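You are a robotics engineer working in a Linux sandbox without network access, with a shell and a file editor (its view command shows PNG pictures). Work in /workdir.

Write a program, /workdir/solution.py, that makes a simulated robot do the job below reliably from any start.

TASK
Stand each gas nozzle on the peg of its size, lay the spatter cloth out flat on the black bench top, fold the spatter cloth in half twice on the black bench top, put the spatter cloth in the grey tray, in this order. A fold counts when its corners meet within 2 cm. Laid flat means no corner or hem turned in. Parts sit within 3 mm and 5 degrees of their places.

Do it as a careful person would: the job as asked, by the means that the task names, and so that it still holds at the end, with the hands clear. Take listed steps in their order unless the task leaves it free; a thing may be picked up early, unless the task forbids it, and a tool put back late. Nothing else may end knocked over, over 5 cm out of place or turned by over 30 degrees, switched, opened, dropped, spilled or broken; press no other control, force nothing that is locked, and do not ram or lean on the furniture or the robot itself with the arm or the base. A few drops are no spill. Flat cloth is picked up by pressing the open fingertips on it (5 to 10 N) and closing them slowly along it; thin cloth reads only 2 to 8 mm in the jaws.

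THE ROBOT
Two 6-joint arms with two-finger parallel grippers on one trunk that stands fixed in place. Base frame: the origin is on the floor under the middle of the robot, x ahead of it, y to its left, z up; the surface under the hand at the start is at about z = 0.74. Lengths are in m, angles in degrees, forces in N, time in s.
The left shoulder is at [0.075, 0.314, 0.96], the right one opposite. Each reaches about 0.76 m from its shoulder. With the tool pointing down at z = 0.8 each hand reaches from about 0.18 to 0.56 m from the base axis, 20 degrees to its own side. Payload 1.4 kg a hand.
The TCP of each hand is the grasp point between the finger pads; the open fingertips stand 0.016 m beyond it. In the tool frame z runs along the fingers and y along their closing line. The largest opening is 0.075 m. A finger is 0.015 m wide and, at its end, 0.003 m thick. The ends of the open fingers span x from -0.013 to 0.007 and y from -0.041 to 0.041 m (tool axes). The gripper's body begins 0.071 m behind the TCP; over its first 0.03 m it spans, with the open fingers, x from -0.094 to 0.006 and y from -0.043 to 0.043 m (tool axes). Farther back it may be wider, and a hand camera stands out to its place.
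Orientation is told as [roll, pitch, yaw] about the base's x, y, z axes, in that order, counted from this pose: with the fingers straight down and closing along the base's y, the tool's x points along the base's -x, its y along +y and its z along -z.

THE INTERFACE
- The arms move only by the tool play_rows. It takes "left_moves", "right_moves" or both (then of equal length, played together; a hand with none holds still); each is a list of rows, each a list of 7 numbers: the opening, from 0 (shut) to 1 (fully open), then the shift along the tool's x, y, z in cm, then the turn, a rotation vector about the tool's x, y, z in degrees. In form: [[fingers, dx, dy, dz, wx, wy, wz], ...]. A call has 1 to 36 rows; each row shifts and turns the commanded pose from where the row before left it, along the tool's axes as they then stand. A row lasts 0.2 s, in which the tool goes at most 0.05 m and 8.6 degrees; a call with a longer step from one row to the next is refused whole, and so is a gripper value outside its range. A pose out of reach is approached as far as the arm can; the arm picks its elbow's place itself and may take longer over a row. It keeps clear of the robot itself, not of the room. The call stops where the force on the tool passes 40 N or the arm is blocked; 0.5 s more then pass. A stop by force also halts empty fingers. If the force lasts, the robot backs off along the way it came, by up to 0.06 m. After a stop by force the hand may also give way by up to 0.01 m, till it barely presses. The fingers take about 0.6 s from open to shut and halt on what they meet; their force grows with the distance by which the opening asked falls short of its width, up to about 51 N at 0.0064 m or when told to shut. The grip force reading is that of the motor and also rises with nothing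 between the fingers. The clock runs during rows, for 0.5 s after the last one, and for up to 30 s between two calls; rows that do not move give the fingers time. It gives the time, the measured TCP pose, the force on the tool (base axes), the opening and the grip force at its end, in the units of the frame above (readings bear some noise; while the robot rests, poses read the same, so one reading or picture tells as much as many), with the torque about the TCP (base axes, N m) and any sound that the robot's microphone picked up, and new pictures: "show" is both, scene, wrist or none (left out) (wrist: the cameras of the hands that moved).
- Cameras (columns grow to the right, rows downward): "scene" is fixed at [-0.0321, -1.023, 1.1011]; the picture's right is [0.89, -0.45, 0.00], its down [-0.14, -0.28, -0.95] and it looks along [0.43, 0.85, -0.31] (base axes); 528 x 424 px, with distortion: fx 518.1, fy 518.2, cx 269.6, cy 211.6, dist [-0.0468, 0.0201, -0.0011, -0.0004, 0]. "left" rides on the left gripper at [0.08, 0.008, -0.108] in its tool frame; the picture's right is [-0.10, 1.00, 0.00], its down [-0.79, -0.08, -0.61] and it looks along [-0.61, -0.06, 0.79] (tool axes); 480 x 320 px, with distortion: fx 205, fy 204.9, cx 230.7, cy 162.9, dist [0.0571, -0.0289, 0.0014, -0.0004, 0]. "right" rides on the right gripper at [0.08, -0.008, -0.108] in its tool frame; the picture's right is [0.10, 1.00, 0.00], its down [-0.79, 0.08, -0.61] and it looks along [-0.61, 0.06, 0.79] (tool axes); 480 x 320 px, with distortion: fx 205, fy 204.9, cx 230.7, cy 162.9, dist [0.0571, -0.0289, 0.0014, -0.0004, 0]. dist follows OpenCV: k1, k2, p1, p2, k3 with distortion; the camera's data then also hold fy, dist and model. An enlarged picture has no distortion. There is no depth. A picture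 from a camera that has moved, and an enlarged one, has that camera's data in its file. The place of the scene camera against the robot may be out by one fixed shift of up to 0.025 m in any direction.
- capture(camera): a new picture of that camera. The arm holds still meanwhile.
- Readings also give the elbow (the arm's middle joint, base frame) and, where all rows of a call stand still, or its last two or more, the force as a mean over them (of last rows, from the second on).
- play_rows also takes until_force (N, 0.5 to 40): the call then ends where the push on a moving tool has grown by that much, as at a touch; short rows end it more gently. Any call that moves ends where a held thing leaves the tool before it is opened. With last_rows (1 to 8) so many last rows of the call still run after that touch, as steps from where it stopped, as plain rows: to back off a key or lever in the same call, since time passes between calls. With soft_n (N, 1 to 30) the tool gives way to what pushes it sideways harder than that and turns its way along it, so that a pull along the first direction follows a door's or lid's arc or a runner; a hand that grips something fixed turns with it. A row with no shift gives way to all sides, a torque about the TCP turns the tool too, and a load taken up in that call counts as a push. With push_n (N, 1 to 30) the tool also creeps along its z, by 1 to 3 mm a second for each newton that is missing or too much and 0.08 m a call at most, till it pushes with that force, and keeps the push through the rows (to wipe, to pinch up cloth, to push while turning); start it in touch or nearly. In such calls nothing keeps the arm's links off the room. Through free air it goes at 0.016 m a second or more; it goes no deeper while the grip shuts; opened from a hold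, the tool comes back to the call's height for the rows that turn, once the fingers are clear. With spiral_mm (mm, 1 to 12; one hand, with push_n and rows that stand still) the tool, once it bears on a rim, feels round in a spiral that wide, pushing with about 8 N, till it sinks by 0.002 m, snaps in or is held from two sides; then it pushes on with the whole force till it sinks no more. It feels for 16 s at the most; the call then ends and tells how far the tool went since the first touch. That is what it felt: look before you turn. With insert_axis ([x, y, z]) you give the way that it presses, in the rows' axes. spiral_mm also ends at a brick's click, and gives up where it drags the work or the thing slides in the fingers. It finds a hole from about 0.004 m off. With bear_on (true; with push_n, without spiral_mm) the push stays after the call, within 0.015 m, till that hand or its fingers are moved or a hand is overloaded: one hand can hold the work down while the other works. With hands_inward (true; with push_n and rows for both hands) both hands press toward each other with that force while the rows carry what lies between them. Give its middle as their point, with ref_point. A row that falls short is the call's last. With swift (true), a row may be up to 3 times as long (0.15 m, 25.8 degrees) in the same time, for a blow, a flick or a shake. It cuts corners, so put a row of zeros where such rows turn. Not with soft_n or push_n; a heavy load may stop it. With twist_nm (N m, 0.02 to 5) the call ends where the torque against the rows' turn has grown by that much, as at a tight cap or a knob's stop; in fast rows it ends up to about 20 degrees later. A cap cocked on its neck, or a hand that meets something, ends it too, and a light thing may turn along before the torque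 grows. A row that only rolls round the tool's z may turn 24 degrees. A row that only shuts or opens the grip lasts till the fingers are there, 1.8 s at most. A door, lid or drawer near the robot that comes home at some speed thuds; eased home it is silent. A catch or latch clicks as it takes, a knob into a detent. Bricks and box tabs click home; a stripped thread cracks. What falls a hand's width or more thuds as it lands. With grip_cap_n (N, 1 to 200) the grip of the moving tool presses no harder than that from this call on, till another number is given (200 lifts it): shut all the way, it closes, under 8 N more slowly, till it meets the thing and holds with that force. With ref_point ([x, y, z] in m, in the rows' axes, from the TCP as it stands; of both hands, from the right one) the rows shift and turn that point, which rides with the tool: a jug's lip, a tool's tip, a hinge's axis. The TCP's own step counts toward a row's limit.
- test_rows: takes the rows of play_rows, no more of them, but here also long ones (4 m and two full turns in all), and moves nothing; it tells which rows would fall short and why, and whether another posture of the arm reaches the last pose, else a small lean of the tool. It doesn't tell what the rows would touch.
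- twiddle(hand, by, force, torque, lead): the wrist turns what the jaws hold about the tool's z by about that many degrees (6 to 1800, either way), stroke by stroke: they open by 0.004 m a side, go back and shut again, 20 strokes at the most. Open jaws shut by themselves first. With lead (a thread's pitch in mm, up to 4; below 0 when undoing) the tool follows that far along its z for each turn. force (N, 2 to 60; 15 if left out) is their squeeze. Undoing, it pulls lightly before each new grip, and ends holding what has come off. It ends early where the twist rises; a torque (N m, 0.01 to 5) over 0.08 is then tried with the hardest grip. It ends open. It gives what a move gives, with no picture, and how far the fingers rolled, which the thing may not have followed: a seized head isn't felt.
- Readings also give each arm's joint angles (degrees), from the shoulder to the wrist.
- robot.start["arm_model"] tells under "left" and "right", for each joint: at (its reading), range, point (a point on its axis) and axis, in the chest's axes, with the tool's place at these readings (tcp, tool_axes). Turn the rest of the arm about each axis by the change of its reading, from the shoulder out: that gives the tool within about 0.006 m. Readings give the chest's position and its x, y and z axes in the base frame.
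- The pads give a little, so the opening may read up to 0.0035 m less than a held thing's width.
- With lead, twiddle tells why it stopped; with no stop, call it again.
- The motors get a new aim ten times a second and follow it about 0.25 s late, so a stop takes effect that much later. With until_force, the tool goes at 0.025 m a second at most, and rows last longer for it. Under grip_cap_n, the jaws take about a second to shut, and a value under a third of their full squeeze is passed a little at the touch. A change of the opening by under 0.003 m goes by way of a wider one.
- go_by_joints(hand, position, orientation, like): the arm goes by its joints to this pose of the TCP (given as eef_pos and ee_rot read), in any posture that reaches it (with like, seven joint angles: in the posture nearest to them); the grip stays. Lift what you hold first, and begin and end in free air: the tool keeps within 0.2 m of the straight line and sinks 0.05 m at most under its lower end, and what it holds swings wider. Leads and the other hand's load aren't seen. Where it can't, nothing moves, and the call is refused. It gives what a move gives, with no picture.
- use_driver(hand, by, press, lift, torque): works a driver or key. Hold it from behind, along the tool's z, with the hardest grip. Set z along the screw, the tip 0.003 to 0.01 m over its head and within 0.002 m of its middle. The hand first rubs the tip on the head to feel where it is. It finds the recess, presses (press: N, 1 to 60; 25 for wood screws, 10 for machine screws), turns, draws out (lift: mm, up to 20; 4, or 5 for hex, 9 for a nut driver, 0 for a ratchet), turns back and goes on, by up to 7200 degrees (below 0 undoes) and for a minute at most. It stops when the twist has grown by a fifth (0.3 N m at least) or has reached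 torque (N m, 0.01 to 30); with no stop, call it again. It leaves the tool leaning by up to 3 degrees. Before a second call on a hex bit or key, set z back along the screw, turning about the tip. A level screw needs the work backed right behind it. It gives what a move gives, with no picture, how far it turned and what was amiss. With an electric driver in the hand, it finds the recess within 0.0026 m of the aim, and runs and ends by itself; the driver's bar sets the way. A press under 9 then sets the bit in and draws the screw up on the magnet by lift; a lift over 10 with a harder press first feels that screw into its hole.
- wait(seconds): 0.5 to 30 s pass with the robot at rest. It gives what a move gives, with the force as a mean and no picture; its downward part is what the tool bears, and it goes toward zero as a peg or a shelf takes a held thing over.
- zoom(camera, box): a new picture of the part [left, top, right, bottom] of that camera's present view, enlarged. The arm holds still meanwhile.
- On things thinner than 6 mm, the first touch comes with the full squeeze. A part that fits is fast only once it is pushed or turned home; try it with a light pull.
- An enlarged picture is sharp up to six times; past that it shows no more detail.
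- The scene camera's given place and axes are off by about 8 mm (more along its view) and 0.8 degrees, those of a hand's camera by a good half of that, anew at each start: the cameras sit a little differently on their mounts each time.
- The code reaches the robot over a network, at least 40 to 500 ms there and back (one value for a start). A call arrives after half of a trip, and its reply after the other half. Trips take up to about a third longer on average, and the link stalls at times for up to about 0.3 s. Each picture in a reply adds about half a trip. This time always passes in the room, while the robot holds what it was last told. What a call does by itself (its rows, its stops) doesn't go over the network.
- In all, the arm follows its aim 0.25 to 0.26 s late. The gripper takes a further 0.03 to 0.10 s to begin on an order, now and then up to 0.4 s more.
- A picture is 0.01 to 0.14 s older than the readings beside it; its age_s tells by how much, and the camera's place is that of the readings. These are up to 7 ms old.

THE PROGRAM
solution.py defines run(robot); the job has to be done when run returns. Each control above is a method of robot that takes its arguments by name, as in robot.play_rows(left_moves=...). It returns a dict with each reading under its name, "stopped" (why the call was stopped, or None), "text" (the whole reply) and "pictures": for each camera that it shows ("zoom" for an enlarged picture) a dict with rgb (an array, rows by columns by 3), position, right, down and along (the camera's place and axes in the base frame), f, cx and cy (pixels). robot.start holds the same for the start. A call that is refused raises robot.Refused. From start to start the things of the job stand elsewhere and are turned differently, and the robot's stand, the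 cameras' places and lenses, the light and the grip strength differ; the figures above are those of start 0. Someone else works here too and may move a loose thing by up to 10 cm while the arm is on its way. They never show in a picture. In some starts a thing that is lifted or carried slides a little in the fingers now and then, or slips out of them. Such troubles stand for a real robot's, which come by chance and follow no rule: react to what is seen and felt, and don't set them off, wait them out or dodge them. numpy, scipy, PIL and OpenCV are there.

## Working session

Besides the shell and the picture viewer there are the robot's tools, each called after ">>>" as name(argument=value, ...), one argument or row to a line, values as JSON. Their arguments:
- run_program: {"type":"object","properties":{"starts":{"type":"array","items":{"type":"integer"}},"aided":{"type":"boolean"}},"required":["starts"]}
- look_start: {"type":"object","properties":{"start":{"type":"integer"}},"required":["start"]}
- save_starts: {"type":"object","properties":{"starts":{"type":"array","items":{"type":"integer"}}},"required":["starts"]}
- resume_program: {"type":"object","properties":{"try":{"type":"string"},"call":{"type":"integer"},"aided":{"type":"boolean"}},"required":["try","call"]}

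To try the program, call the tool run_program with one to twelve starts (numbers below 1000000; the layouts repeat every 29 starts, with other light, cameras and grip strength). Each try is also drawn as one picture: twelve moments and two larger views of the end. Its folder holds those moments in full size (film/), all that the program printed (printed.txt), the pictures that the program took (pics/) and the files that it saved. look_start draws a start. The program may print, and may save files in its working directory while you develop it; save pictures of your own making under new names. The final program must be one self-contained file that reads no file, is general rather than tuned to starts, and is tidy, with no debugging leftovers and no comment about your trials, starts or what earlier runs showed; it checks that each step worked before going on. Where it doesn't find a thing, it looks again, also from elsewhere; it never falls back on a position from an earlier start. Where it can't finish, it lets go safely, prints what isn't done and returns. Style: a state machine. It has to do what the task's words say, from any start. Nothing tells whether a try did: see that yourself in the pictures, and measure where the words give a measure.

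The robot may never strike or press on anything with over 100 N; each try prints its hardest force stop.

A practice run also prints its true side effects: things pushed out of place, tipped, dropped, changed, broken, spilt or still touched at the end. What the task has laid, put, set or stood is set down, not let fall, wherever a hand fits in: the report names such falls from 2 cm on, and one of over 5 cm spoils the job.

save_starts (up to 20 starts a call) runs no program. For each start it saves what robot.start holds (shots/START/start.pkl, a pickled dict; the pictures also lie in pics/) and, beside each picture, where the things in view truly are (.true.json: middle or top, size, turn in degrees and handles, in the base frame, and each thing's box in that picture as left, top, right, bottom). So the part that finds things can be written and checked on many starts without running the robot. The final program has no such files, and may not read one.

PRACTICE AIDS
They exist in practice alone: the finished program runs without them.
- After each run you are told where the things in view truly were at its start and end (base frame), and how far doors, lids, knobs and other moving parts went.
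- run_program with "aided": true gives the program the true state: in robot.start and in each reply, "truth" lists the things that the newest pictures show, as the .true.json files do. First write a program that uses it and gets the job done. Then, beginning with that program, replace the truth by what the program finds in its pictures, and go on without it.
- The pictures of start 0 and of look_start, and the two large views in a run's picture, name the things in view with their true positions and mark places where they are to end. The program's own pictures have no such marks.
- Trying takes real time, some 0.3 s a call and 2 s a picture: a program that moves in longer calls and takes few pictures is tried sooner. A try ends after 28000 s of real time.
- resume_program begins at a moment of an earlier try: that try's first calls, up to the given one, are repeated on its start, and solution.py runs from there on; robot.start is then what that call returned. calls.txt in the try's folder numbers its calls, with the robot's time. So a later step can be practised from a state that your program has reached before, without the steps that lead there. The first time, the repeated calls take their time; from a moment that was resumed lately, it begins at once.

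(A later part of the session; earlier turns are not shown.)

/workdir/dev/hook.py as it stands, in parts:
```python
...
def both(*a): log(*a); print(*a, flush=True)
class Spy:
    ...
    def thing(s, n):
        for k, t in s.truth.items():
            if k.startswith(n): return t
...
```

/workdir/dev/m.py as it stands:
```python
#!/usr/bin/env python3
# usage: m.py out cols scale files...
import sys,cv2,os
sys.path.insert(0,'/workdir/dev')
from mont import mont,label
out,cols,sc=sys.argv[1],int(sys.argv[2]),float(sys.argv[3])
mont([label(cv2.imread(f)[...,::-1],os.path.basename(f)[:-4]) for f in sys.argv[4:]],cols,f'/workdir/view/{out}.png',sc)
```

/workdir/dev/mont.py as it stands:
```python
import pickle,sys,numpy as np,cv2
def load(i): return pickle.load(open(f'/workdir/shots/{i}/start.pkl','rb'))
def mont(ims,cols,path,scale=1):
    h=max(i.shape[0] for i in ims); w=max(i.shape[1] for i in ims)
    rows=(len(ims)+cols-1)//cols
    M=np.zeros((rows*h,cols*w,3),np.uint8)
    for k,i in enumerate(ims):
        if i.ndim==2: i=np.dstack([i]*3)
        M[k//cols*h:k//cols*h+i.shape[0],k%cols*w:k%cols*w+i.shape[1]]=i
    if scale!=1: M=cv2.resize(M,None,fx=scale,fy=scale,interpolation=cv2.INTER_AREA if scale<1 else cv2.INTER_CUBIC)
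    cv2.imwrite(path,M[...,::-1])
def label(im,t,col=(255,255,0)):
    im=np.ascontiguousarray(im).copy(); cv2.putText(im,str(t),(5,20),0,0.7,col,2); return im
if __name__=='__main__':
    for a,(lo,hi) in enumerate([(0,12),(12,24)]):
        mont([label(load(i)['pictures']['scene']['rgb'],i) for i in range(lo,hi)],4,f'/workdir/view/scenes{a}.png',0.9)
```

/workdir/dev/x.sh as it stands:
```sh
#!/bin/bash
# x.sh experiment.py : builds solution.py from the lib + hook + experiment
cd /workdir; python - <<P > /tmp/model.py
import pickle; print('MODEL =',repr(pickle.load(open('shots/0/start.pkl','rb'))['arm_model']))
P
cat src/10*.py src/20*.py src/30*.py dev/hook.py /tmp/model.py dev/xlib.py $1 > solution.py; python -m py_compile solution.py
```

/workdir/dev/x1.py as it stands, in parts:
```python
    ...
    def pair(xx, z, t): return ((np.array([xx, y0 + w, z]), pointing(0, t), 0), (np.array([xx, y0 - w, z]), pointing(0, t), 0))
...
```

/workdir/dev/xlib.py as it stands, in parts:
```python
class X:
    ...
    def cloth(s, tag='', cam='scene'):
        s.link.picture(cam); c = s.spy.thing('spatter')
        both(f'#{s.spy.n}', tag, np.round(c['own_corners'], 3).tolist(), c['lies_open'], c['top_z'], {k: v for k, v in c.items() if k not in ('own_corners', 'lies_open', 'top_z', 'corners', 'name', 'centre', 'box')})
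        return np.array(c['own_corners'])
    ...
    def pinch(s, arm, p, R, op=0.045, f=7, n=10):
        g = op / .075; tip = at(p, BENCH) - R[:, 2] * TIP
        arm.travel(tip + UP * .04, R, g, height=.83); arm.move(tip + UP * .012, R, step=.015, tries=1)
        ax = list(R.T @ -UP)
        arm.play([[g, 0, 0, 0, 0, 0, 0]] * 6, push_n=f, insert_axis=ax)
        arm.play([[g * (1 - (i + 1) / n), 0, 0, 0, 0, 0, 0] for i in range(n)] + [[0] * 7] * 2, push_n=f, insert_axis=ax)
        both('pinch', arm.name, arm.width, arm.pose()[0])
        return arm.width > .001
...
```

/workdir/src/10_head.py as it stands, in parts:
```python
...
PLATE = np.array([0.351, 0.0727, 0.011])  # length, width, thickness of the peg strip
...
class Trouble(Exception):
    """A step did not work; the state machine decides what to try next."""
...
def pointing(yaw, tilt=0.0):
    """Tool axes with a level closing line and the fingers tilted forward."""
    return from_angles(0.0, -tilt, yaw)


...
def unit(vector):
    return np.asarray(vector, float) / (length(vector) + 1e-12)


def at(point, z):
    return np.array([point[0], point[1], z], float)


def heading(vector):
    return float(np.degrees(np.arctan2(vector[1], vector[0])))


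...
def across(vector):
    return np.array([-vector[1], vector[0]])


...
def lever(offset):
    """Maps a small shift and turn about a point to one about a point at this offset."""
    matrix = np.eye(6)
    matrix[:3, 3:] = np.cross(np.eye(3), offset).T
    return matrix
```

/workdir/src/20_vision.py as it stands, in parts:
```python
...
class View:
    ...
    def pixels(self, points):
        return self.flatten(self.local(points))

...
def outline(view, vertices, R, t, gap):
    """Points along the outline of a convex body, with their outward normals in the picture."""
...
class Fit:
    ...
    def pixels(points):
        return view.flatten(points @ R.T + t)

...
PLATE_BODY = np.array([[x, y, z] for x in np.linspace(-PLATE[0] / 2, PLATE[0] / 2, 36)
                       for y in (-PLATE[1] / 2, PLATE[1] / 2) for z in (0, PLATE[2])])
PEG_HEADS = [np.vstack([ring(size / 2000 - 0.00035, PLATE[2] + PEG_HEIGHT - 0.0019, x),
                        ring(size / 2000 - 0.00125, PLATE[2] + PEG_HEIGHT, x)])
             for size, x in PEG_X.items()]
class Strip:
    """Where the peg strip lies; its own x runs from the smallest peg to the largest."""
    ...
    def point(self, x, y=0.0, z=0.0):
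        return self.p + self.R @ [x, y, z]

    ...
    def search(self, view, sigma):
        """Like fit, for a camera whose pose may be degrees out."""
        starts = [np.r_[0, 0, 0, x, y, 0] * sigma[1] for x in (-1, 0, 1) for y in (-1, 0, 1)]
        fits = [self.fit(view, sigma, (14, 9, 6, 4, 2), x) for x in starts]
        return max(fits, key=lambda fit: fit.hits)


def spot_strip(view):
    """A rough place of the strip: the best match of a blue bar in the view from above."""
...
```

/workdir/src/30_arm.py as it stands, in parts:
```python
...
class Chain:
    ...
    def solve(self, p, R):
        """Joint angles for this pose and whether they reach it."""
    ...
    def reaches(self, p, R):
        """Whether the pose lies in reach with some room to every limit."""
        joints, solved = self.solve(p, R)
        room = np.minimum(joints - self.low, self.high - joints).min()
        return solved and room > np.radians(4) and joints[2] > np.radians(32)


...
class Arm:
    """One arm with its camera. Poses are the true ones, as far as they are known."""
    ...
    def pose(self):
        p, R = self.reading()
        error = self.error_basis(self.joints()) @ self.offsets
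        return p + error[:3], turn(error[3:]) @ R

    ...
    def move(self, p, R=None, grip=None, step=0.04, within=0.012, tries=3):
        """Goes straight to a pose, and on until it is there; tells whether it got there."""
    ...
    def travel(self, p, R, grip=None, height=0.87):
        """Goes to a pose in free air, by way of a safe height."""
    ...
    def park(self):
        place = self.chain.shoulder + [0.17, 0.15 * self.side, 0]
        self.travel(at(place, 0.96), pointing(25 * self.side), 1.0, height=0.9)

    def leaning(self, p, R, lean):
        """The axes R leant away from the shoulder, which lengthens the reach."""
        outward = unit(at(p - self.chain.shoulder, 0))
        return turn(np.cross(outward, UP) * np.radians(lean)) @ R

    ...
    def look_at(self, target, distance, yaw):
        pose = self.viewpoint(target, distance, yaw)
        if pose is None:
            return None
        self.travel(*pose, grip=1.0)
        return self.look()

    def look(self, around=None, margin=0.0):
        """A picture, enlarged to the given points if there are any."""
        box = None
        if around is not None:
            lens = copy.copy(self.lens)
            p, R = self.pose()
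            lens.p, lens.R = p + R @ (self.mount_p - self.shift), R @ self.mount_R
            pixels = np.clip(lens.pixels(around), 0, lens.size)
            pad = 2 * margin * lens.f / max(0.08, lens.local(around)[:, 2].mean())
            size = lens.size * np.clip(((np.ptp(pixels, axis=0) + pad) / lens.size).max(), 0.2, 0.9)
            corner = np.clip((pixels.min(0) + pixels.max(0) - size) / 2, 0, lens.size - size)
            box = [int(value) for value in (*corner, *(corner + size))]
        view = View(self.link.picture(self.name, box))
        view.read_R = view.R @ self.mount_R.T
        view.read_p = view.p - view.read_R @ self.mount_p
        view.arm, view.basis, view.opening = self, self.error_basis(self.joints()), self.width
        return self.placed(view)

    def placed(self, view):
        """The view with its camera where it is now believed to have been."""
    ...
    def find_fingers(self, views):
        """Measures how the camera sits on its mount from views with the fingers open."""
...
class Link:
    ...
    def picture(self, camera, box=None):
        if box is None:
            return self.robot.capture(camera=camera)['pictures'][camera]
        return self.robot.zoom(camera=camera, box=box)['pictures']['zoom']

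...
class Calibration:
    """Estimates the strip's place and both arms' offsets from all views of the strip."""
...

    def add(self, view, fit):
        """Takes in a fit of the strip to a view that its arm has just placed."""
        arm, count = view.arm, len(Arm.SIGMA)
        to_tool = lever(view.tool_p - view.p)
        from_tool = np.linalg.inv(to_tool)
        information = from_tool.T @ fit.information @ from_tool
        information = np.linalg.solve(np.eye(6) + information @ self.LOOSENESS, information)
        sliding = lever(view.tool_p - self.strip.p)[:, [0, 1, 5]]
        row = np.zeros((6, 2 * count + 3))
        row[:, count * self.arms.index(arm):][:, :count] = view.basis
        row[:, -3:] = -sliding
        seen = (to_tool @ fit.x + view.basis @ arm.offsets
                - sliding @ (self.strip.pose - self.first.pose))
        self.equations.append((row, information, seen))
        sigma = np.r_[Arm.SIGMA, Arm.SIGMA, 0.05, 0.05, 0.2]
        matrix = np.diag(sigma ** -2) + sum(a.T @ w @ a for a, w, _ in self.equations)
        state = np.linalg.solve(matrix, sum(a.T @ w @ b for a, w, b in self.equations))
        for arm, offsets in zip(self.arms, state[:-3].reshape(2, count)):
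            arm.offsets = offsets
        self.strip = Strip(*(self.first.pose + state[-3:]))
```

```bash
cd /workdir/runs; grep -h "^#[5-9] " 010_start{1,14,25}/log.txt | sed 's/np.float64//g' | cut -c1-220;  ../dev/m.py a 3 1 $(for s in 1 14 25; do ls 010_start$s/pics/*left.png | tail -n 3; done)
```

```text
#5 t=8.2 play_rows {'left_moves': 14} | l [0.4306, 0.0276, 0.8028] [-0.1, -0.9, -37.1] F[2.8, -2.2, -0.3] w0.045 0.0
#6 t=9.7 play_rows {'left_moves': 3} | l [0.4277, 0.0287, 0.7671] [0.0, 0.4, -37.2] F[-0.7, 1.0, -0.6] w0.045 0.1
#7 t=11.8 play_rows {'left_moves': 6, 'push_n': 7, 'insert_axis': [(0.0), (0.0), (0.9999999999999999)]} | l [0.4294, 0.0273, 0.7597] [0.0, -0.1, -37.2] F[0.0, -0.7, 4.9] w0.045 0.0
#8 t=21.1 play_rows {'left_moves': 12, 'push_n': 7, 'insert_axis': [(0.0), (0.0), (0.9999999999999999)]} | l [0.4295, 0.0264, 0.7595] [-0.1, -0.2, -37.1] F[-0.2, 0.4, 7.7] w0.0036 23.2
#9 t=21.1 capture {'camera': 'left'}
#5 t=7.7 play_rows {'left_moves': 14} | l [0.3454, -0.0175, 0.8024] [-0.9, 0.1, 43.4] F[0.3, -0.7, -0.2] w0.045 0.1
#6 t=9.2 play_rows {'left_moves': 3} | l [0.341, -0.0138, 0.7674] [-0.1, 0.0, 43.8] F[0.6, -1.4, 0.9] w0.045 0.0
#7 t=11.2 play_rows {'left_moves': 6, 'push_n': 7, 'insert_axis': [(0.0), (0.0), (1.0)]} | l [0.3404, -0.0145, 0.7611] [-0.3, 0.1, 43.8] F[0.2, 2.2, 5.4] w0.0449 0.1
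#8 t=14.6 play_rows {'left_moves': 12, 'push_n': 7, 'insert_axis': [(0.0), (0.0), (1.0)]} | l [0.3467, -0.0226, 0.7599] [-2.2, 0.8, 43.9] F[0.9, 0.5, 9.8] w0.0 39.3
#9 t=14.6 capture {'camera': 'left'}
#5 t=7.2 play_rows {'left_moves': 15} | l [0.3871, -0.0706, 0.7861] [-0.3, -2.9, -55.1] F[2.6, -3.9, -0.1] w0.0451 0.0
#6 t=8.1 play_rows {'left_moves': 1} | l [0.3988, -0.0844, 0.8074] [0.2, -7.7, -55.8] F[3.5, -3.6, 0.1] w0.0451 0.0
#7 t=9.1 play_rows {'left_moves': 1} | l [0.3883, -0.0746, 0.7936] [0.0, -4.1, -56.1] F[-2.7, 3.7, 0.3] w0.0451 0.1
#8 t=10.2 play_rows {'left_moves': 2} | l [0.3911, -0.0776, 0.7697] [0.1, -5.0, -55.9] F[-2.9, 4.5, 0.0] w0.0451 0.0
#9 t=12.2 play_rows {'left_moves': 6, 'push_n': 3, 'insert_axis': [(0.08715574274765818), (-6.938893903907228e-18), (0.9961946980917457)]} | l [0.3931, -0.0799, 0.7596] [0.2, -5.7, -55.9] F[-1.0, 1.4, 3.3] w0.0451 0.1
```

View /workdir/view/a.png

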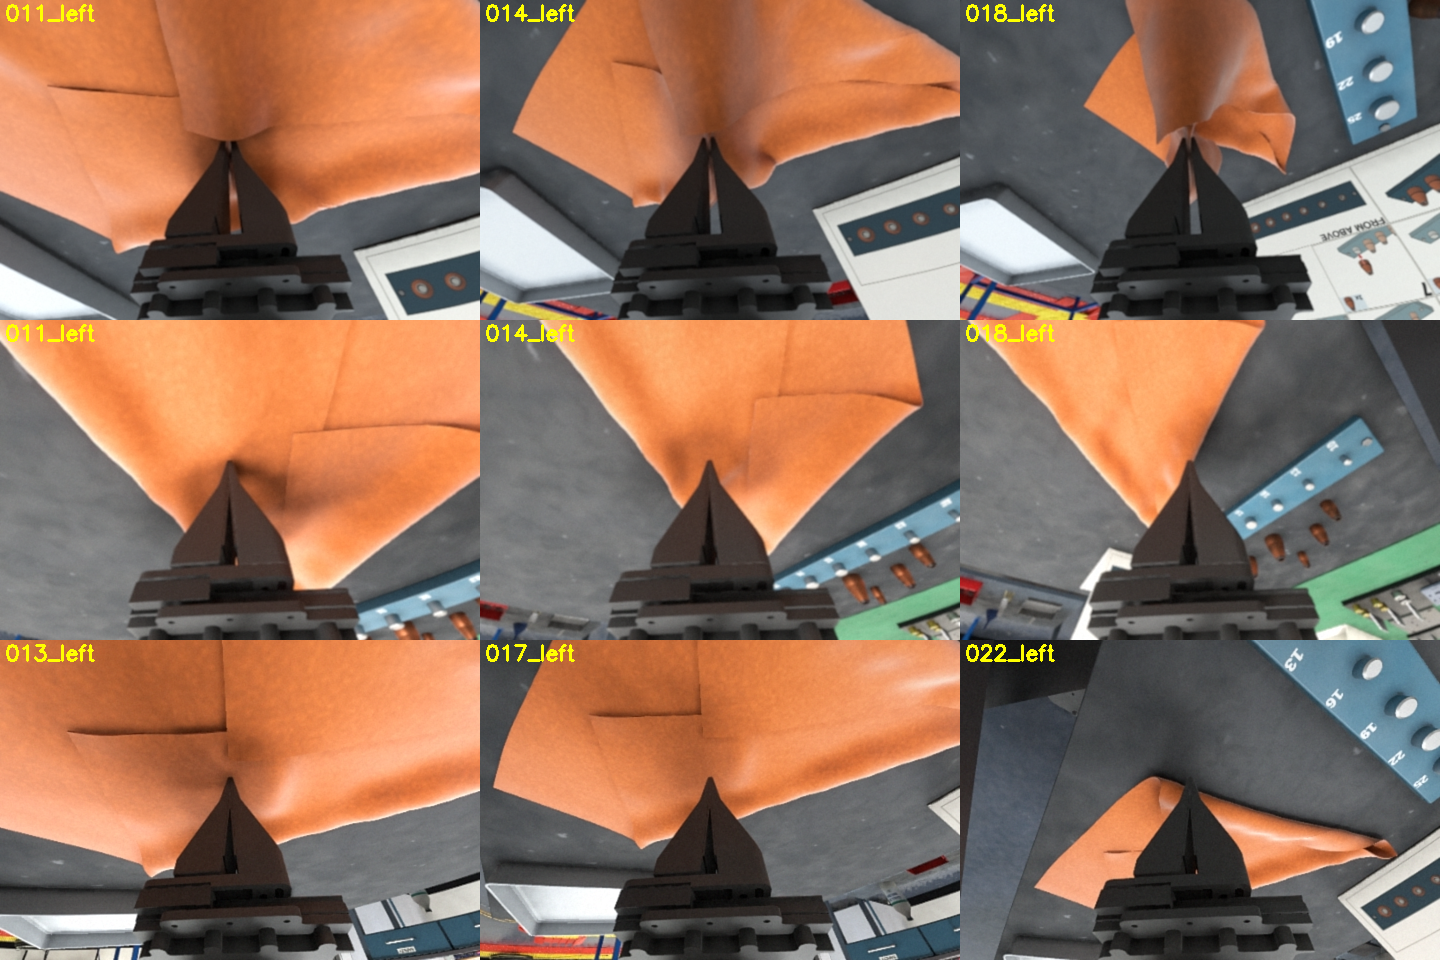

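```bash
cd /workdir; cat > src/50_survey.py <<'E'


# ---------------------------------------------------------------- the survey

class Survey:
    """Finds the peg strip and learns from it how the hands lie against their readings."""

    FIRST_LOOKS = [(0.33, 0.22, 75), (0.33, 0.40, -75), (0.33, 0.05, 75), (0.40, 0.30, 0),
                   (0.25, 0.45, 0), (0.30, -0.05, 0)]
    # along and across the strip, the camera's distance, the hand's yaw
    LEFT_LOOKS = [(0.0, 0.06, 0.3, 70), (-0.03, 0.08, 0.27, -75), (0.05, 0.0, 0.24, -10),
                  (-0.08, -0.02, 0.22, -40)]
    # the hand's place against the strip's near end, its height and its yaw
    RIGHT_LOOKS = [(0.08, -0.2, 0.93, 75), (0.02, -0.13, 0.86, 20), (0.12, -0.1, 0.88, 45),
                   (0.04, -0.17, 0.92, -30)]

    def __init__(self, left, right):
        self.left, self.right = left, right
        self.calibration, self.views = None, []

    @property
    def strip(self):
        return self.calibration.strip

    def make(self):
        self.right.park()
        self.views = [self.find_strip()]
        for x, y, distance, yaw in self.LEFT_LOOKS:
            self.take(self.left.look_at(self.strip.point(x, y), distance, yaw))
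        self.left.park()
        for x, y, z, yaw in self.RIGHT_LOOKS:
            p = at(self.strip.point(-PLATE[0] / 2) + [x, y, 0], z)
            self.take(self.right.look_from(p, yaw))
        return self.refine()

    def find_strip(self):
        for x, y, yaw in self.FIRST_LOOKS:
            view = self.left.look_from([x, y, 0.97], yaw)
            rough = spot_strip(view)
            if rough is None:
                continue
            ways = [Strip(*rough.pose[:2], rough.pose[2] + half) for half in (0, np.pi)]
            fit, strip = max(((way.search(view, (0.012, 0.04)), way) for way in ways),
                             key=lambda pair: pair[0].hits)
            if fit.share > 0.5 and fit.hits > 60:
                self.calibration = Calibration([self.left, self.right], strip)
                self.calibration.add(view, fit)
                return view
        raise Trouble('the peg strip is not to be seen')

    def take(self, view):
        if view is not None:
            self.views.append(view)
            self.learn(view, (0.008, 0.04))

    def learn(self, view, sigma):
        fit = self.strip.search(view.arm.placed(view), sigma)
        if fit.share > 0.5 and fit.hits > 40:
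            self.calibration.add(view, fit)
            return True
        return False

    def refine(self):
        """Goes through all views again with the cameras' mounts measured."""
        arms = [self.left, self.right]
        for arm in arms:
            arm.find_fingers([view for view in self.views if view.arm is arm])
        self.calibration = Calibration(arms, self.strip)
        found = [self.strip.search(view.arm.placed(view), (0.006, 0.02)) for view in self.views]
        good = [(view, fit) for view, fit in zip(self.views, found)
                if fit.share > 0.5 and fit.hits > 40]
        self.calibration.add_all(good)
        return all(sum(view.arm is arm for view, _ in good) >= 2 for arm in arms)
E
python - <<'E'
s=open('/workdir/src/30_arm.py').read()
old=s[s.index('    def add(self, view, fit):'):]
new='''    def add(self, view, fit):
        self.add_all([(view, fit)])

    def add_all(self, sightings):
        """Takes in fits of the strip to views that their arms have just placed."""
        self.equations += [self.equation(view, fit) for view, fit in sightings]
        sigma = np.r_[Arm.SIGMA, Arm.SIGMA, 0.05, 0.05, 0.2]
        matrix = np.diag(sigma ** -2) + sum(a.T @ w @ a for a, w, _ in self.equations)
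        state = np.linalg.solve(matrix, sum(a.T @ w @ b for a, w, b in self.equations))
        for arm, offsets in zip(self.arms, state[:-3].reshape(2, -1)):
            arm.offsets = offsets
        self.strip = Strip(*(self.first.pose + state[-3:]))

    def equation(self, view, fit):
        arm, count = view.arm, len(Arm.SIGMA)
        to_tool = lever(view.tool_p - view.p)
        from_tool = np.linalg.inv(to_tool)
        information = from_tool.T @ fit.information @ from_tool
        information = np.linalg.solve(np.eye(6) + information @ self.LOOSENESS, information)
        sliding = lever(view.tool_p - self.strip.p)[:, [0, 1, 5]]
        row = np.zeros((6, 2 * count + 3))
        row[:, count * self.arms.index(arm):][:, :count] = view.basis
        row[:, -3:] = -sliding
        seen = (to_tool @ fit.x + view.basis @ arm.offsets
                - sliding @ (self.strip.pose - self.first.pose))
        return row, information, seen
'''
s=s.replace(old,new)
s=s.replace('''    def look(self, around=None''','''    def tilted(self, p, yaw, least=0):
        """The least tilted axes with a level closing line that reach the place, or None."""
        for tilt in range(least, 61, 5):
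            if self.chain.reaches(np.asarray(p, float), pointing(yaw, tilt)):
                return pointing(yaw, tilt)
        return None

    def look_from(self, p, yaw):
        p = np.array(p, float)
        for lean in range(0, 50, 8):
            R = self.leaning(p, pointing(yaw), lean)
            if self.chain.reaches(p, R):
                break
        self.travel(p, R, grip=1.0)
        return self.look()

    def look(self, around=None''')
open('/workdir/src/30_arm.py','w').write(s)
E
sed -i 's#src/30\*.py#src/30*.py src/50*.py#' dev/x.sh
cat >> dev/hook.py <<'E'
def draw_strip(view, strip, name):
    im = cv2.resize(view.rgb, None, fx=2, fy=2, interpolation=cv2.INTER_CUBIC)
    for body in [PLATE_BODY] + PEG_HEADS:
        pts, _ = outline(view, body, view.R.T @ strip.R, view.R.T @ (strip.p - view.p), 4)
        if len(pts):
            for u in view.pixels(pts @ strip.R.T + strip.p): cv2.circle(im, tuple(int(a) for a in np.clip(u * 2 + .5, -9, 9999)), 1, (255, 0, 255), -1)
    im[cv2.resize(view.hidden, None, fx=2, fy=2) > 0] //= 2
    cv2.imwrite(name, im[..., ::-1])
E
cat > dev/x3.py <<'E'
def go(x):
    s = Survey(x.L, x.R); t = time.process_time(); ok = s.make()
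    bx, by = x.spy.thing('black')['top'][:2]
    both('ok', ok, 'strip err', s.strip.pose - [bx - .13, by + .29, 0], 'cpu', time.process_time() - t, 'shifts', x.L.shift, x.R.shift)
    for k, v in enumerate(s.views):
        v = v.arm.placed(v); f = s.strip.search(v, (.006, .02))
        both(v.arm.name, f.hits, round(f.share, 2), (lever(v.tool_p - v.p) @ f.x)[:3] * 1000, np.degrees(f.x[3:]).round(2), np.degrees((v.basis @ v.arm.offsets)[3:]).round(1))
        draw_strip(v, s.strip, f'v{k}.png')
E
dev/x.sh dev/x3.py
```

```text
(no output)
```

>>> run_program(
  starts=[14,21,27],
  aided=true,
)

```text
start 14: the program ran to its end; ended at 36 s after 22 calls; force stops 0; side effects: none; picture: runs/011_start14/film.png
truly, at the start (base frame, m): ten millimetre gas nozzle middle [0.405, 0.496, 0.756], turned 58.0 degrees; thirteen millimetre gas nozzle middle [0.295, 0.395, 0.758], turned -3.0 degrees; sixteen millimetre gas nozzle middle [0.34, 0.44, 0.759], turned -85.0 degrees; nineteen millimetre gas nozzle middle [0.488, 0.425, 0.761], turned 105.0 degrees; twenty-two millimetre gas nozzle middle [0.538, 0.446, 0.762], turned 90.0 degrees; twenty-five millimetre gas nozzle middle [0.411, 0.404, 0.763], turned 34.0 degrees; spatter cloth middle [0.346, 0.026, 0.745], its own corners [[0.308, 0.0, 0.744], [0.187, -0.177, 0.741], [0.226, -0.05, 0.742], [0.541, 0.222, 0.765]], 52% lying open; black bench top top [0.5, 0.02, 0.74], turned -90.0 degrees; grey tray top [0.422, -0.388, 0.744], turned -93.0 degrees; wide bush middle [0.345, 0.84, 0.757], turned -90.0 degrees; corner boss middle [0.4, 0.84, 0.757], turned -90.0 degrees; wide bush middle [0.345, 0.89, 0.757], turned -90.0 degrees
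truly, at the end (base frame, m): ten millimetre gas nozzle middle [0.405, 0.496, 0.756], turned 58.0 degrees; thirteen millimetre gas nozzle middle [0.295, 0.395, 0.758], turned -3.0 degrees; sixteen millimetre gas nozzle middle [0.34, 0.44, 0.759], turned -85.0 degrees; nineteen millimetre gas nozzle middle [0.488, 0.425, 0.761], turned 105.0 degrees; twenty-two millimetre gas nozzle middle [0.538, 0.446, 0.762], turned 90.0 degrees; twenty-five millimetre gas nozzle middle [0.411, 0.404, 0.763], turned 34.0 degrees; spatter cloth middle [0.346, 0.026, 0.745], its own corners [[0.308, 0.0, 0.744], [0.187, -0.177, 0.741], [0.226, -0.05, 0.742], [0.541, 0.222, 0.765]], 52% lying open; black bench top top [0.5, 0.02, 0.74], turned -90.0 degrees; grey tray top [0.422, -0.388, 0.744], turned -93.0 degrees
ok True strip err [-0.0098 -0.0017  0.0033] cpu 2.044121509 shifts [-0.0006 -0.0002 -0.0011] [ 0.0011 -0.0065 -0.0032]
left 95 0.83 [-0.3525  1.8616 -0.3242] [-0.14  0.05  0.09] [1.6 2.  1.8]
left 131 0.89 [ 0.3777 -0.8239  0.5427] [-0.21  0.18  0.03] [0.4 2.3 1.9]
left 100 0.79 [-0.5327 -0.2882  0.9651] [0.3  0.13 0.09] [0.1 2.  1.9]
left 92 0.81 [ 0.2633 -0.6358 -1.4715] [ 0.23 -0.35  0.05] [0.9 1.7 1.9]
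left 109 0.74 [ 0.525  -0.1936  0.4288] [ 0.05 -0.11 -0.03] [1.2 1.5 1.9]
right 52 0.87 [0.1652 1.6651 0.5056] [-0.07  0.13 -0.13] [-2.3 -3.1  3.1]
right 87 0.9 [ 0.7998 -0.5552  1.1185] [-0.49 -0.07 -0.14] [-3.  -2.8  3.1]
right 131 0.98 [-0.7041  0.8444  0.202 ] [-0.48 -0.21 -0.15] [-3.  -3.3  2.4]
right 129 0.95 [-0.8767  0.3068  2.3868] [-0.1   0.18  0.25] [-3.  -1.6  3.4]
real 57

start 21: the program ran to its end; ended at 46 s after 27 calls; force stops 0; side effects: none; picture: runs/011_start21/film.png
truly, at the start (base frame, m): ten millimetre gas nozzle middle [0.378, 0.471, 0.756], turned 170.0 degrees; thirteen millimetre gas nozzle middle [0.285, 0.463, 0.758], turned 46.0 degrees; sixteen millimetre gas nozzle middle [0.468, 0.596, 0.759], turned -119.0 degrees; nineteen millimetre gas nozzle middle [0.408, 0.623, 0.761], turned 20.0 degrees; twenty-two millimetre gas nozzle middle [0.387, 0.542, 0.762], turned 0.0 degrees; twenty-five millimetre gas nozzle middle [0.571, 0.507, 0.763], turned -29.0 degrees; spatter cloth middle [0.515, 0.141, 0.745], its own corners [[0.477, 0.116, 0.744], [0.351, -0.058, 0.741], [0.393, 0.073, 0.742], [0.729, 0.32, 0.752]], 52% lying open; black bench top top [0.6, 0.12, 0.74], turned -90.0 degrees; grey tray top [0.555, -0.311, 0.744], turned -92.0 degrees
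truly, at the end (base frame, m): ten millimetre gas nozzle middle [0.378, 0.471, 0.756], turned 170.0 degrees; thirteen millimetre gas nozzle middle [0.285, 0.463, 0.758], turned 46.0 degrees; sixteen millimetre gas nozzle middle [0.468, 0.596, 0.759], turned -119.0 degrees; nineteen millimetre gas nozzle middle [0.408, 0.623, 0.761], turned 20.0 degrees; twenty-two millimetre gas nozzle middle [0.387, 0.542, 0.762], turned 0.0 degrees; twenty-five millimetre gas nozzle middle [0.571, 0.507, 0.763], turned -29.0 degrees; spatter cloth middle [0.515, 0.141, 0.745], its own corners [[0.477, 0.116, 0.744], [0.351, -0.058, 0.741], [0.393, 0.073, 0.742], [0.729, 0.32, 0.752]], 52% lying open; black bench top top [0.6, 0.12, 0.74], turned -90.0 degrees; grey tray top [0.555, -0.311, 0.744], turned -92.0 degrees
ok True strip err [-0.0052 -0.0035 -0.0197] cpu 2.307575646 shifts [-0.0001 -0.0009  0.0038] [ 0.0059 -0.0024 -0.004 ]
left 113 0.74 [-0.0058 -1.6327 -1.1946] [-0.02 -0.13 -0.19] [-2.3  1.5 -0.5]
left 109 0.87 [ 0.9845 -0.3844 -0.467 ] [-0.08 -0.01  0.  ] [-2.7  0.9 -0.7]
left 80 0.7 [ 0.6828 -0.2341  0.9987] [0.34 0.16 0.25] [-2.6  1.2 -0.5]
left 88 0.79 [-0.8372 -0.106  -1.307 ] [ 0.16 -0.31 -0.02] [-2.3  1.5 -0.7]
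left 95 0.77 [-0.3968  0.6832  0.0051] [ 0.15 -0.13  0.02] [-2.3  1.5 -0.5]
right 87 0.84 [-1.3661  0.2422  2.4473] [-0.23  0.01 -0.22] [-0.5 -0.2 -1.6]
right 83 0.84 [-1.009  -1.7823  1.626 ] [-0.73 -0.25 -0.17] [-0.7 -0.1 -1.6]
right 95 0.95 [-1.5212  1.2288  1.4766] [-0.69  0.05  0.07] [-0.6 -0.1 -1.5]
right 83 0.92 [-1.6544  0.8563  1.783 ] [-0.13 -0.21 -0.16] [-0.6 -0.1 -1.5]
real 72

start 27: the program ran to its end; ended at 30 s after 22 calls; force stops 0; side effects: none; picture: runs/011_start27/film.png
truly, at the start (base frame, m): ten millimetre gas nozzle middle [0.318, 0.249, 0.756], turned 104.0 degrees; thirteen millimetre gas nozzle middle [0.27, 0.252, 0.758], turned 3.0 degrees; sixteen millimetre gas nozzle middle [0.3, 0.397, 0.759], turned 125.0 degrees; nineteen millimetre gas nozzle middle [0.407, 0.275, 0.761], turned -59.0 degrees; twenty-two millimetre gas nozzle middle [0.305, 0.319, 0.762], turned -118.0 degrees; twenty-five millimetre gas nozzle middle [0.48, 0.328, 0.763], turned 103.0 degrees; spatter cloth middle [0.445, -0.131, 0.745], its own corners [[0.409, -0.16, 0.744], [0.308, -0.349, 0.741], [0.333, -0.218, 0.742], [0.619, 0.085, 0.765]], 52% lying open; black bench top top [0.55, -0.13, 0.74], turned -90.0 degrees; grey tray top [0.384, -0.504, 0.744], turned -87.0 degrees; nozzle leaflet middle [0.734, 0.139, 0.873], turned -83.0 degrees; grey tray middle [0.384, -0.504, 0.757], turned -87.0 degrees
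truly, at the end (base frame, m): ten millimetre gas nozzle middle [0.318, 0.249, 0.756], turned 104.0 degrees; thirteen millimetre gas nozzle middle [0.27, 0.252, 0.758], turned 3.0 degrees; sixteen millimetre gas nozzle middle [0.3, 0.397, 0.759], turned 125.0 degrees; nineteen millimetre gas nozzle middle [0.407, 0.275, 0.761], turned -59.0 degrees; twenty-two millimetre gas nozzle middle [0.305, 0.319, 0.762], turned -118.0 degrees; twenty-five millimetre gas nozzle middle [0.48, 0.328, 0.763], turned 103.0 degrees; spatter cloth middle [0.445, -0.131, 0.745], its own corners [[0.409, -0.16, 0.744], [0.308, -0.349, 0.741], [0.333, -0.218, 0.742], [0.619, 0.085, 0.765]], 52% lying open; black bench top top [0.55, -0.13, 0.74], turned -90.0 degrees; grey tray top [0.384, -0.504, 0.744], turned -87.0 degrees; wide bush middle [0.395, 0.69, 0.757], turned -90.0 degrees; corner boss middle [0.45, 0.69, 0.757], turned -90.0 degrees; wide bush middle [0.395, 0.74, 0.757], turned -90.0 degrees; slotted top plate middle [0.32, 0.785, 0.766], turned -90.0 degrees; corner boss middle [0.5, 0.69, 0.757], turned -90.0 degrees; corner boss middle [0.45, 0.74, 0.757], turned -90.0 degrees; corner boss middle [0.5, 0.74, 0.757], turned -90.0 degrees
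ok True strip err [-0.0061  0.0019 -0.0007] cpu 2.00658947 shifts [-0.0078 -0.004  -0.0022] [-0.0044  0.0025  0.0041]
left 130 0.88 [-0.5185  0.6104 -0.462 ] [ 0.01 -0.1  -0.15] [ 2.   1.7 -1.5]
left 118 0.9 [ 0.0443 -0.3602 -0.8373] [-0.05  0.12 -0.03] [ 1.9  1.7 -1.5]
left 103 0.8 [ 0.1564 -0.8738  1.307 ] [0.36 0.17 0.06] [ 1.8  0.7 -1.5]
left 94 0.84 [ 0.6586 -0.5477 -1.3904] [ 0.17 -0.06  0.14] [ 2.2  0.7 -1.4]
left 131 0.84 [ 0.5783 -0.1239  0.7992] [ 0.1  -0.02  0.06] [ 2.2  0.  -1.5]
right 54 0.95 [0.3535 1.7459 0.4835] [-0.12  0.17 -0.23] [-1.  0.  1.]
right 68 0.93 [0.6369 0.2517 0.6961] [-0.35 -0.03 -0.28] [-1.5  0.4  1. ]
right 123 0.99 [-0.1071  1.6063 -0.0782] [-0.69 -0.05  0.09] [-1.4  0.2  1. ]
right 127 0.96 [-0.2689  1.4189  2.9198] [-0.49  0.24  0.32] [-1.2  1.1  1. ]
real 52
```

```bash
cd /workdir; dev/m.py a 3 0.55 runs/011_start21/v?.png; cat > dev/x2.py <<'E'
def go(x):
    L, R = x.L, x.R
    s = Survey(L, R); s.make(); R.park()
    c = x.cloth('start')[:, :2]
    k = int(round(c[0][0] * 100))
    u = unit(c[3] - c[0]); v = across(u)
    if k < 33: p, yaw, f = c[0] + u * .014 + v * .034, heading(u), 7
    elif k < 38: p, yaw, f = c[0] + u * .034 + v * .014, heading(-v), 4
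    else: p, yaw, f = c[0] + u * .034 + v * .014, heading(-v), 7
    RL = x.tilt(L, at(p, .757), yaw)
    x.pinch(L, p, RL, f=f)
    x.link.picture('left')
    L.move(at(p, .82), RL, step=.015); x.link.picture('left'); x.cloth('lifted')
    q = p + v * .1
    L.move(at(q, .86), x.tilt(L, at(q, .86), yaw, (.86,)), step=.02); x.cloth('aside'); x.link.picture('left')
E
dev/x.sh dev/x2.py
```

```text
(no output)
```

View /workdir/view/a.png

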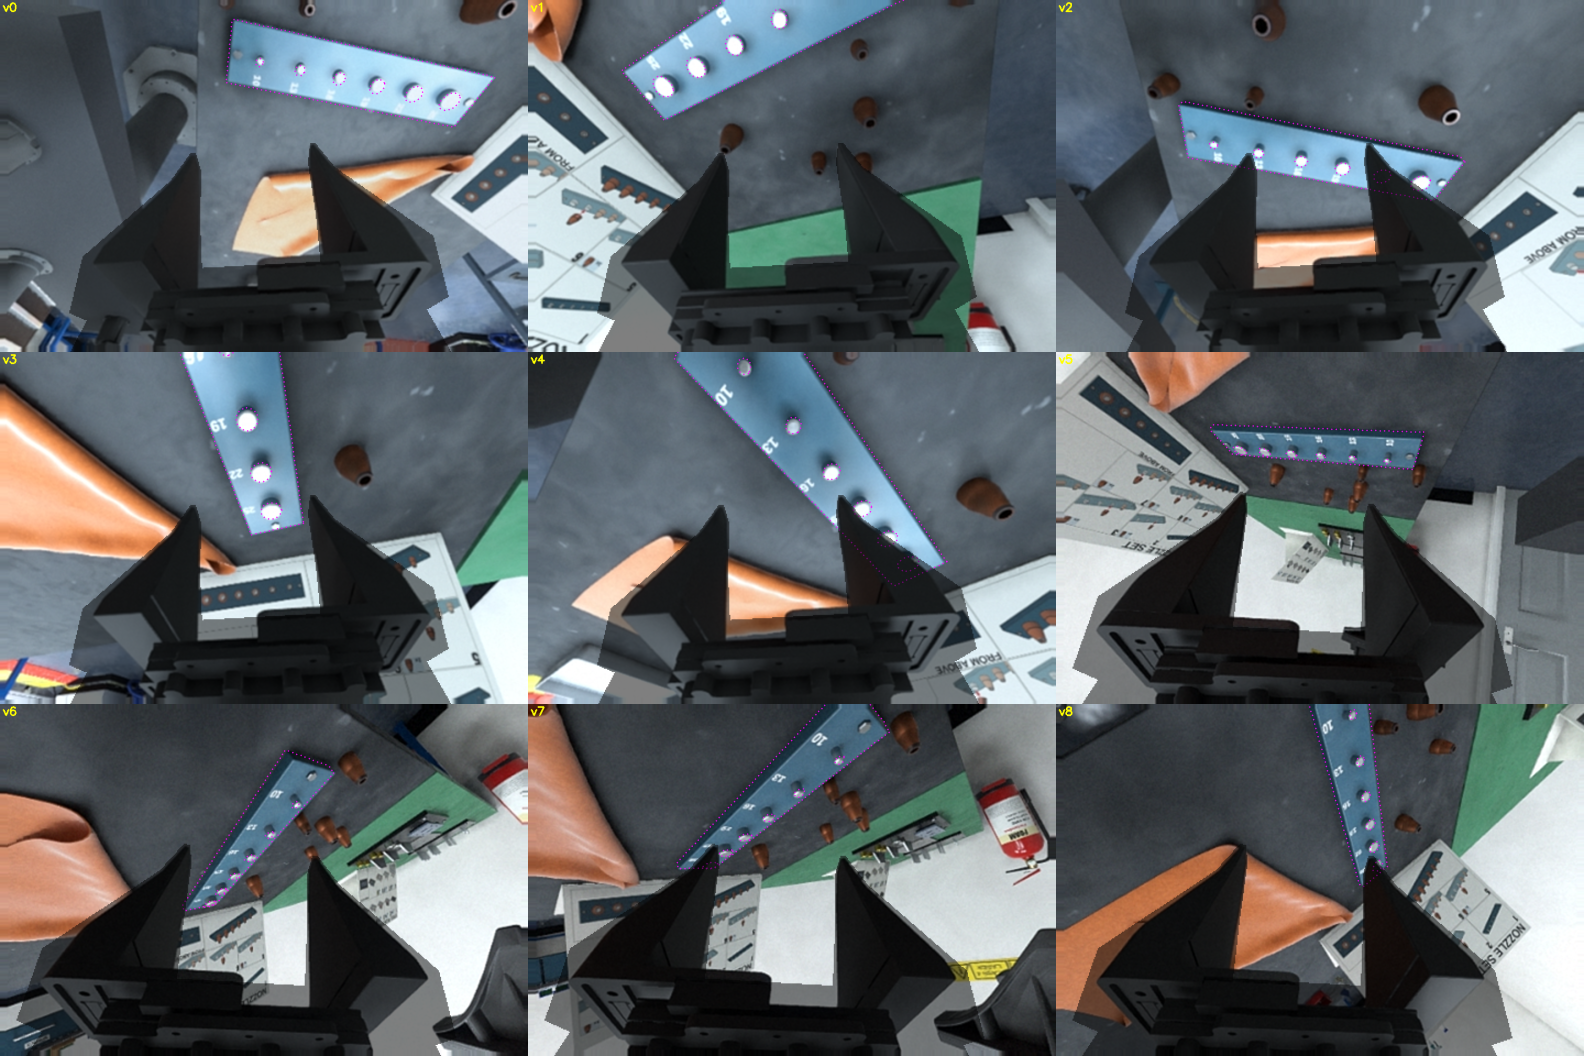

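>>> run_program(
  starts=[1,14,25],
  aided=true,
)

```text
start 1: the program ran to its end; ended at 68 s after 37 calls; force stops 0; side effects: spatter cloth is still touched; picture: runs/012_start1/film.png
truly, at the start (base frame, m): ten millimetre gas nozzle middle [0.388, 0.447, 0.756], turned -37.0 degrees; thirteen millimetre gas nozzle middle [0.467, 0.362, 0.758], turned -84.0 degrees; sixteen millimetre gas nozzle middle [0.412, 0.398, 0.759], turned -49.0 degrees; nineteen millimetre gas nozzle middle [0.491, 0.42, 0.761], turned -2.0 degrees; twenty-two millimetre gas nozzle middle [0.573, 0.395, 0.762], turned 152.0 degrees; twenty-five millimetre gas nozzle middle [0.499, 0.472, 0.763], turned 113.0 degrees; spatter cloth middle [0.43, 0.041, 0.745], its own corners [[0.397, 0.009, 0.744], [0.306, -0.185, 0.741], [0.324, -0.053, 0.742], [0.591, 0.266, 0.765]], 51% lying open; black bench top top [0.55, 0.02, 0.74], turned -90.0 degrees; grey tray top [0.436, -0.385, 0.744], turned -109.0 degrees
truly, at the end (base frame, m): ten millimetre gas nozzle middle [0.388, 0.447, 0.756], turned -37.0 degrees; thirteen millimetre gas nozzle middle [0.467, 0.362, 0.758], turned -84.0 degrees; sixteen millimetre gas nozzle middle [0.412, 0.398, 0.759], turned -49.0 degrees; nineteen millimetre gas nozzle middle [0.491, 0.42, 0.761], turned -2.0 degrees; twenty-two millimetre gas nozzle middle [0.573, 0.395, 0.762], turned 152.0 degrees; twenty-five millimetre gas nozzle middle [0.499, 0.472, 0.763], turned 113.0 degrees; spatter cloth middle [0.416, 0.042, 0.753], its own corners [[0.34, 0.083, 0.838], [0.306, -0.184, 0.741], [0.323, -0.051, 0.742], [0.552, 0.252, 0.772]], 52% lying open; grey tray top [0.436, -0.385, 0.744], turned -109.0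 degrees; grey tray middle [0.436, -0.385, 0.757], turned -109.0 degrees; nozzle leaflet middle [0.73, 0.261, 0.873], turned -90.0 degrees
#25 start [[0.397, 0.009, 0.744], [0.306, -0.185, 0.741], [0.324, -0.053, 0.742], [0.591, 0.266, 0.765]] 0.51 0.768 {}
pinch left 0.0022 [0.4076 0.0469 0.7579]
#34 lifted [[0.418, 0.024, 0.798], [0.306, -0.184, 0.741], [0.323, -0.051, 0.742], [0.584, 0.263, 0.764]] 0.5 0.808 {}
#36 aside [[0.34, 0.083, 0.839], [0.306, -0.184, 0.741], [0.323, -0.051, 0.742], [0.55, 0.255, 0.771]] 0.52 0.854 {}
real 182

start 14: the program ran to its end; ended at 59 s after 35 calls; force stops 0; side effects: spatter cloth is still touched; picture: runs/012_start14/film.png
truly, at the start (base frame, m): ten millimetre gas nozzle middle [0.405, 0.496, 0.756], turned 58.0 degrees; thirteen millimetre gas nozzle middle [0.295, 0.395, 0.758], turned -3.0 degrees; sixteen millimetre gas nozzle middle [0.34, 0.44, 0.759], turned -85.0 degrees; nineteen millimetre gas nozzle middle [0.488, 0.425, 0.761], turned 105.0 degrees; twenty-two millimetre gas nozzle middle [0.538, 0.446, 0.762], turned 90.0 degrees; twenty-five millimetre gas nozzle middle [0.411, 0.404, 0.763], turned 34.0 degrees; spatter cloth middle [0.346, 0.026, 0.745], its own corners [[0.308, 0.0, 0.744], [0.187, -0.177, 0.741], [0.226, -0.05, 0.742], [0.541, 0.222, 0.765]], 52% lying open; black bench top top [0.5, 0.02, 0.74], turned -90.0 degrees; grey tray top [0.422, -0.388, 0.744], turned -93.0 degrees; wide bush middle [0.345, 0.84, 0.757], turned -90.0 degrees; corner boss middle [0.4, 0.84, 0.757], turned -90.0 degrees; wide bush middle [0.345, 0.89, 0.757], turned -90.0 degrees
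truly, at the end (base frame, m): ten millimetre gas nozzle middle [0.405, 0.496, 0.756], turned 58.0 degrees; thirteen millimetre gas nozzle middle [0.295, 0.395, 0.758], turned -3.0 degrees; sixteen millimetre gas nozzle middle [0.34, 0.44, 0.759], turned -85.0 degrees; nineteen millimetre gas nozzle middle [0.488, 0.425, 0.761], turned 105.0 degrees; twenty-two millimetre gas nozzle middle [0.538, 0.446, 0.762], turned 90.0 degrees; twenty-five millimetre gas nozzle middle [0.411, 0.404, 0.763], turned 34.0 degrees; spatter cloth middle [0.333, 0.026, 0.756], its own corners [[0.229, 0.083, 0.85], [0.187, -0.177, 0.741], [0.225, -0.054, 0.742], [0.491, 0.225, 0.769]], 52% lying open; black bench top top [0.5, 0.02, 0.74], turned -90.0 degrees; grey tray top [0.422, -0.388, 0.744], turned -93.0 degrees; grey tray middle [0.422, -0.388, 0.757], turned -93.0 degrees
#24 start [[0.308, 0.0, 0.744], [0.187, -0.177, 0.741], [0.226, -0.05, 0.742], [0.541, 0.222, 0.765]] 0.52 0.768 {}
pinch left 0.0095 [0.3019 0.0206 0.7585]
#32 lifted [[0.294, 0.025, 0.805], [0.187, -0.177, 0.741], [0.226, -0.054, 0.742], [0.537, 0.216, 0.766]] 0.5 0.808 {}
#34 aside [[0.229, 0.083, 0.85], [0.187, -0.177, 0.741], [0.225, -0.054, 0.742], [0.491, 0.225, 0.769]] 0.52 0.857 {}
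real 162

start 25: the program ran to its end; ended at 59 s after 38 calls; force stops 0; side effects: none; picture: runs/012_start25/film.png
truly, at the start (base frame, m): ten millimetre gas nozzle middle [0.417, 0.305, 0.756], turned -178.0 degrees; thirteen millimetre gas nozzle middle [0.551, 0.41, 0.758], turned -120.0 degrees; sixteen millimetre gas nozzle middle [0.506, 0.298, 0.759], turned -151.0 degrees; nineteen millimetre gas nozzle middle [0.256, 0.343, 0.761], turned -2.0 degrees; twenty-two millimetre gas nozzle middle [0.406, 0.379, 0.762], turned -22.0 degrees; twenty-five millimetre gas nozzle middle [0.605, 0.328, 0.763], turned -163.0 degrees; spatter cloth middle [0.398, -0.067, 0.745], its own corners [[0.356, -0.086, 0.744], [0.208, -0.241, 0.741], [0.267, -0.121, 0.742], [0.622, 0.095, 0.765]], 52% lying open; black bench top top [0.55, -0.08, 0.74], turned -90.0 degrees; grey tray top [0.392, -0.486, 0.744], turned -76.0 degrees; wide bush middle [0.395, 0.74, 0.757], turned -90.0 degrees; corner boss middle [0.45, 0.74, 0.757], turned -90.0 degrees; wide bush middle [0.395, 0.79, 0.757], turned -90.0 degrees; slotted top plate middle [0.32, 0.835, 0.766], turned -90.0 degrees; corner boss middle [0.5, 0.74, 0.757], turned -90.0 degrees; corner boss middle [0.45, 0.79, 0.757], turned -90.0 degrees; grey tray middle [0.392, -0.486, 0.757], turned -76.0 degrees
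truly, at the end (base frame, m): ten millimetre gas nozzle middle [0.417, 0.305, 0.756], turned -178.0 degrees; thirteen millimetre gas nozzle middle [0.551, 0.41, 0.758], turned -120.0 degrees; sixteen millimetre gas nozzle middle [0.506, 0.298, 0.759], turned -151.0 degrees; nineteen millimetre gas nozzle middle [0.256, 0.343, 0.761], turned -2.0 degrees; twenty-two millimetre gas nozzle middle [0.406, 0.379, 0.762], turned -22.0 degrees; twenty-five millimetre gas nozzle middle [0.605, 0.328, 0.763], turned -163.0 degrees; spatter cloth middle [0.404, -0.051, 0.745], its own corners [[0.361, -0.066, 0.744], [0.208, -0.216, 0.741], [0.271, -0.097, 0.742], [0.633, 0.1, 0.764]], 52% lying open; black bench top top [0.55, -0.08, 0.74], turned -90.0 degrees; grey tray top [0.392, -0.486, 0.744], turned -76.0 degrees; grey tray middle [0.392, -0.486, 0.757], turned -76.0 degrees
#24 start [[0.356, -0.086, 0.744], [0.208, -0.241, 0.741], [0.267, -0.121, 0.742], [0.622, 0.095, 0.765]] 0.52 0.768 {}
pinch left 0.0 [ 0.3768 -0.056   0.7625]
#35 lifted [[0.361, -0.066, 0.744], [0.208, -0.216, 0.741], [0.271, -0.097, 0.742], [0.633, 0.1, 0.764]] 0.52 0.767 {}
#37 aside [[0.361, -0.066, 0.744], [0.208, -0.216, 0.741], [0.271, -0.097, 0.742], [0.633, 0.1, 0.764]] 0.52 0.767 {}
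real 138
```

```bash
cd /workdir/runs; for s in 1 14 25; do grep -h -B1 -A4 "'push_n'" 012_start$s/log.txt | sed 's/np.float64//g; s/.insert_axis.*)\]//' | cut -c1-220; done;  ../dev/m.py a 3 1 $(for s in 1 14 25; do ls 012_start$s/pics/*left.png | tail -n 3; done)
```

```text
#27 t=49.7 play_rows {'left_moves': 3} | l [0.4107, 0.0524, 0.7697] [0.3, 1.2, -41.8] F[2.4, -0.7, -0.3] w0.045 0.1
#28 t=51.8 play_rows {'left_moves': 6, 'push_n': 7, } | l [0.4104, 0.0522, 0.7603] [0.3, 1.2, -41.9] F[1.4, 0.1, 5.6] w0.045 0.3
#29 t=60.1 play_rows {'left_moves': 12, 'push_n': 7, } | l [0.4107, 0.0524, 0.7598] [0.4, 1.2, -42.1] F[-0.5, 0.7, 8.6] w0.0022 14.3
pinch left 0.0022 [0.4076 0.0469 0.7579]
#30 t=60.1 capture {'camera': 'left'}
#31 t=62.5 play_rows {'left_moves': 5} | l [0.4038, 0.0557, 0.7906] [0.1, 3.9, -42.4] F[-0.8, 1.3, -0.9] w0.0022 13.8
#32 t=64.0 play_rows {'left_moves': 3} | l [0.4096, 0.0502, 0.8206] [0.2, 1.9, -41.8] F[0.2, 0.9, -0.6] w0.0022 14.7
#26 t=45.4 play_rows {'left_moves': 3} | l [0.3036, 0.0268, 0.7718] [-2.7, 1.4, 41.9] F[0.3, 0.2, 0.7] w0.045 0.1
#27 t=47.4 play_rows {'left_moves': 6, 'push_n': 7, } | l [0.3034, 0.0253, 0.7617] [-2.9, 1.5, 41.8] F[-1.2, 2.1, 4.2] w0.0449 0.2
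#28 t=52.4 play_rows {'left_moves': 12, 'push_n': 7, } | l [0.3105, 0.0126, 0.764] [-5.7, 3.2, 42.0] F[-0.3, 0.0, 0.9] w0.0095 0.5 {'stopped': 'stopped in row 8 (left hand): the held thing left the tool; the commanded po
pinch left 0.0095 [0.3019 0.0206 0.7585]
#29 t=52.4 capture {'camera': 'left'}
#30 t=54.7 play_rows {'left_moves': 5} | l [0.298, 0.03, 0.8166] [-1.0, 1.6, 41.7] F[0.1, -0.3, -1.4] w0.0018 14.8
#31 t=54.7 capture {'camera': 'left'}
#28 t=44.8 play_rows {'left_moves': 3} | l [0.3773, -0.0227, 0.7515] [-3.4, 8.9, -60.1] F[2.5, -2.5, -0.1] w0.0451 0.0
#29 t=46.7 play_rows {'left_moves': 6, 'push_n': 4, } | l [0.3923, -0.0388, 0.7631] [-1.9, 2.9, -59.9] F[0.7, -1.3, 6.7] w0.0449 0.0
#30 t=51.9 play_rows {'left_moves': 12, 'push_n': 4, } | l [0.3857, -0.034, 0.7627] [-2.3, 4.7, -60.1] F[-1.1, 0.6, 5.4] w0.0 43.3
pinch left 0.0 [ 0.3768 -0.056   0.7625]
#31 t=51.9 capture {'camera': 'left'}
#32 t=53.7 play_rows {'left_moves': 4} | l [0.3745, -0.0211, 0.7826] [-3.5, 9.4, -60.2] F[1.6, -1.4, -0.7] w0.0 43.1 {'left hand out of reach, approached as far as the arm can': 'row 4 (row 4: joint 4 at its end (1 is at
#33 t=55.1 play_rows {'left_moves': 3} | l [0.3863, -0.0323, 0.8104] [-2.4, 4.3, -59.7] F[-0.4, -0.9, -0.3] w0.0 42.6 {'left hand out of reach, approached as far as the arm can': 'row 3 (row 3: joint 4 at its end (1 is a
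```

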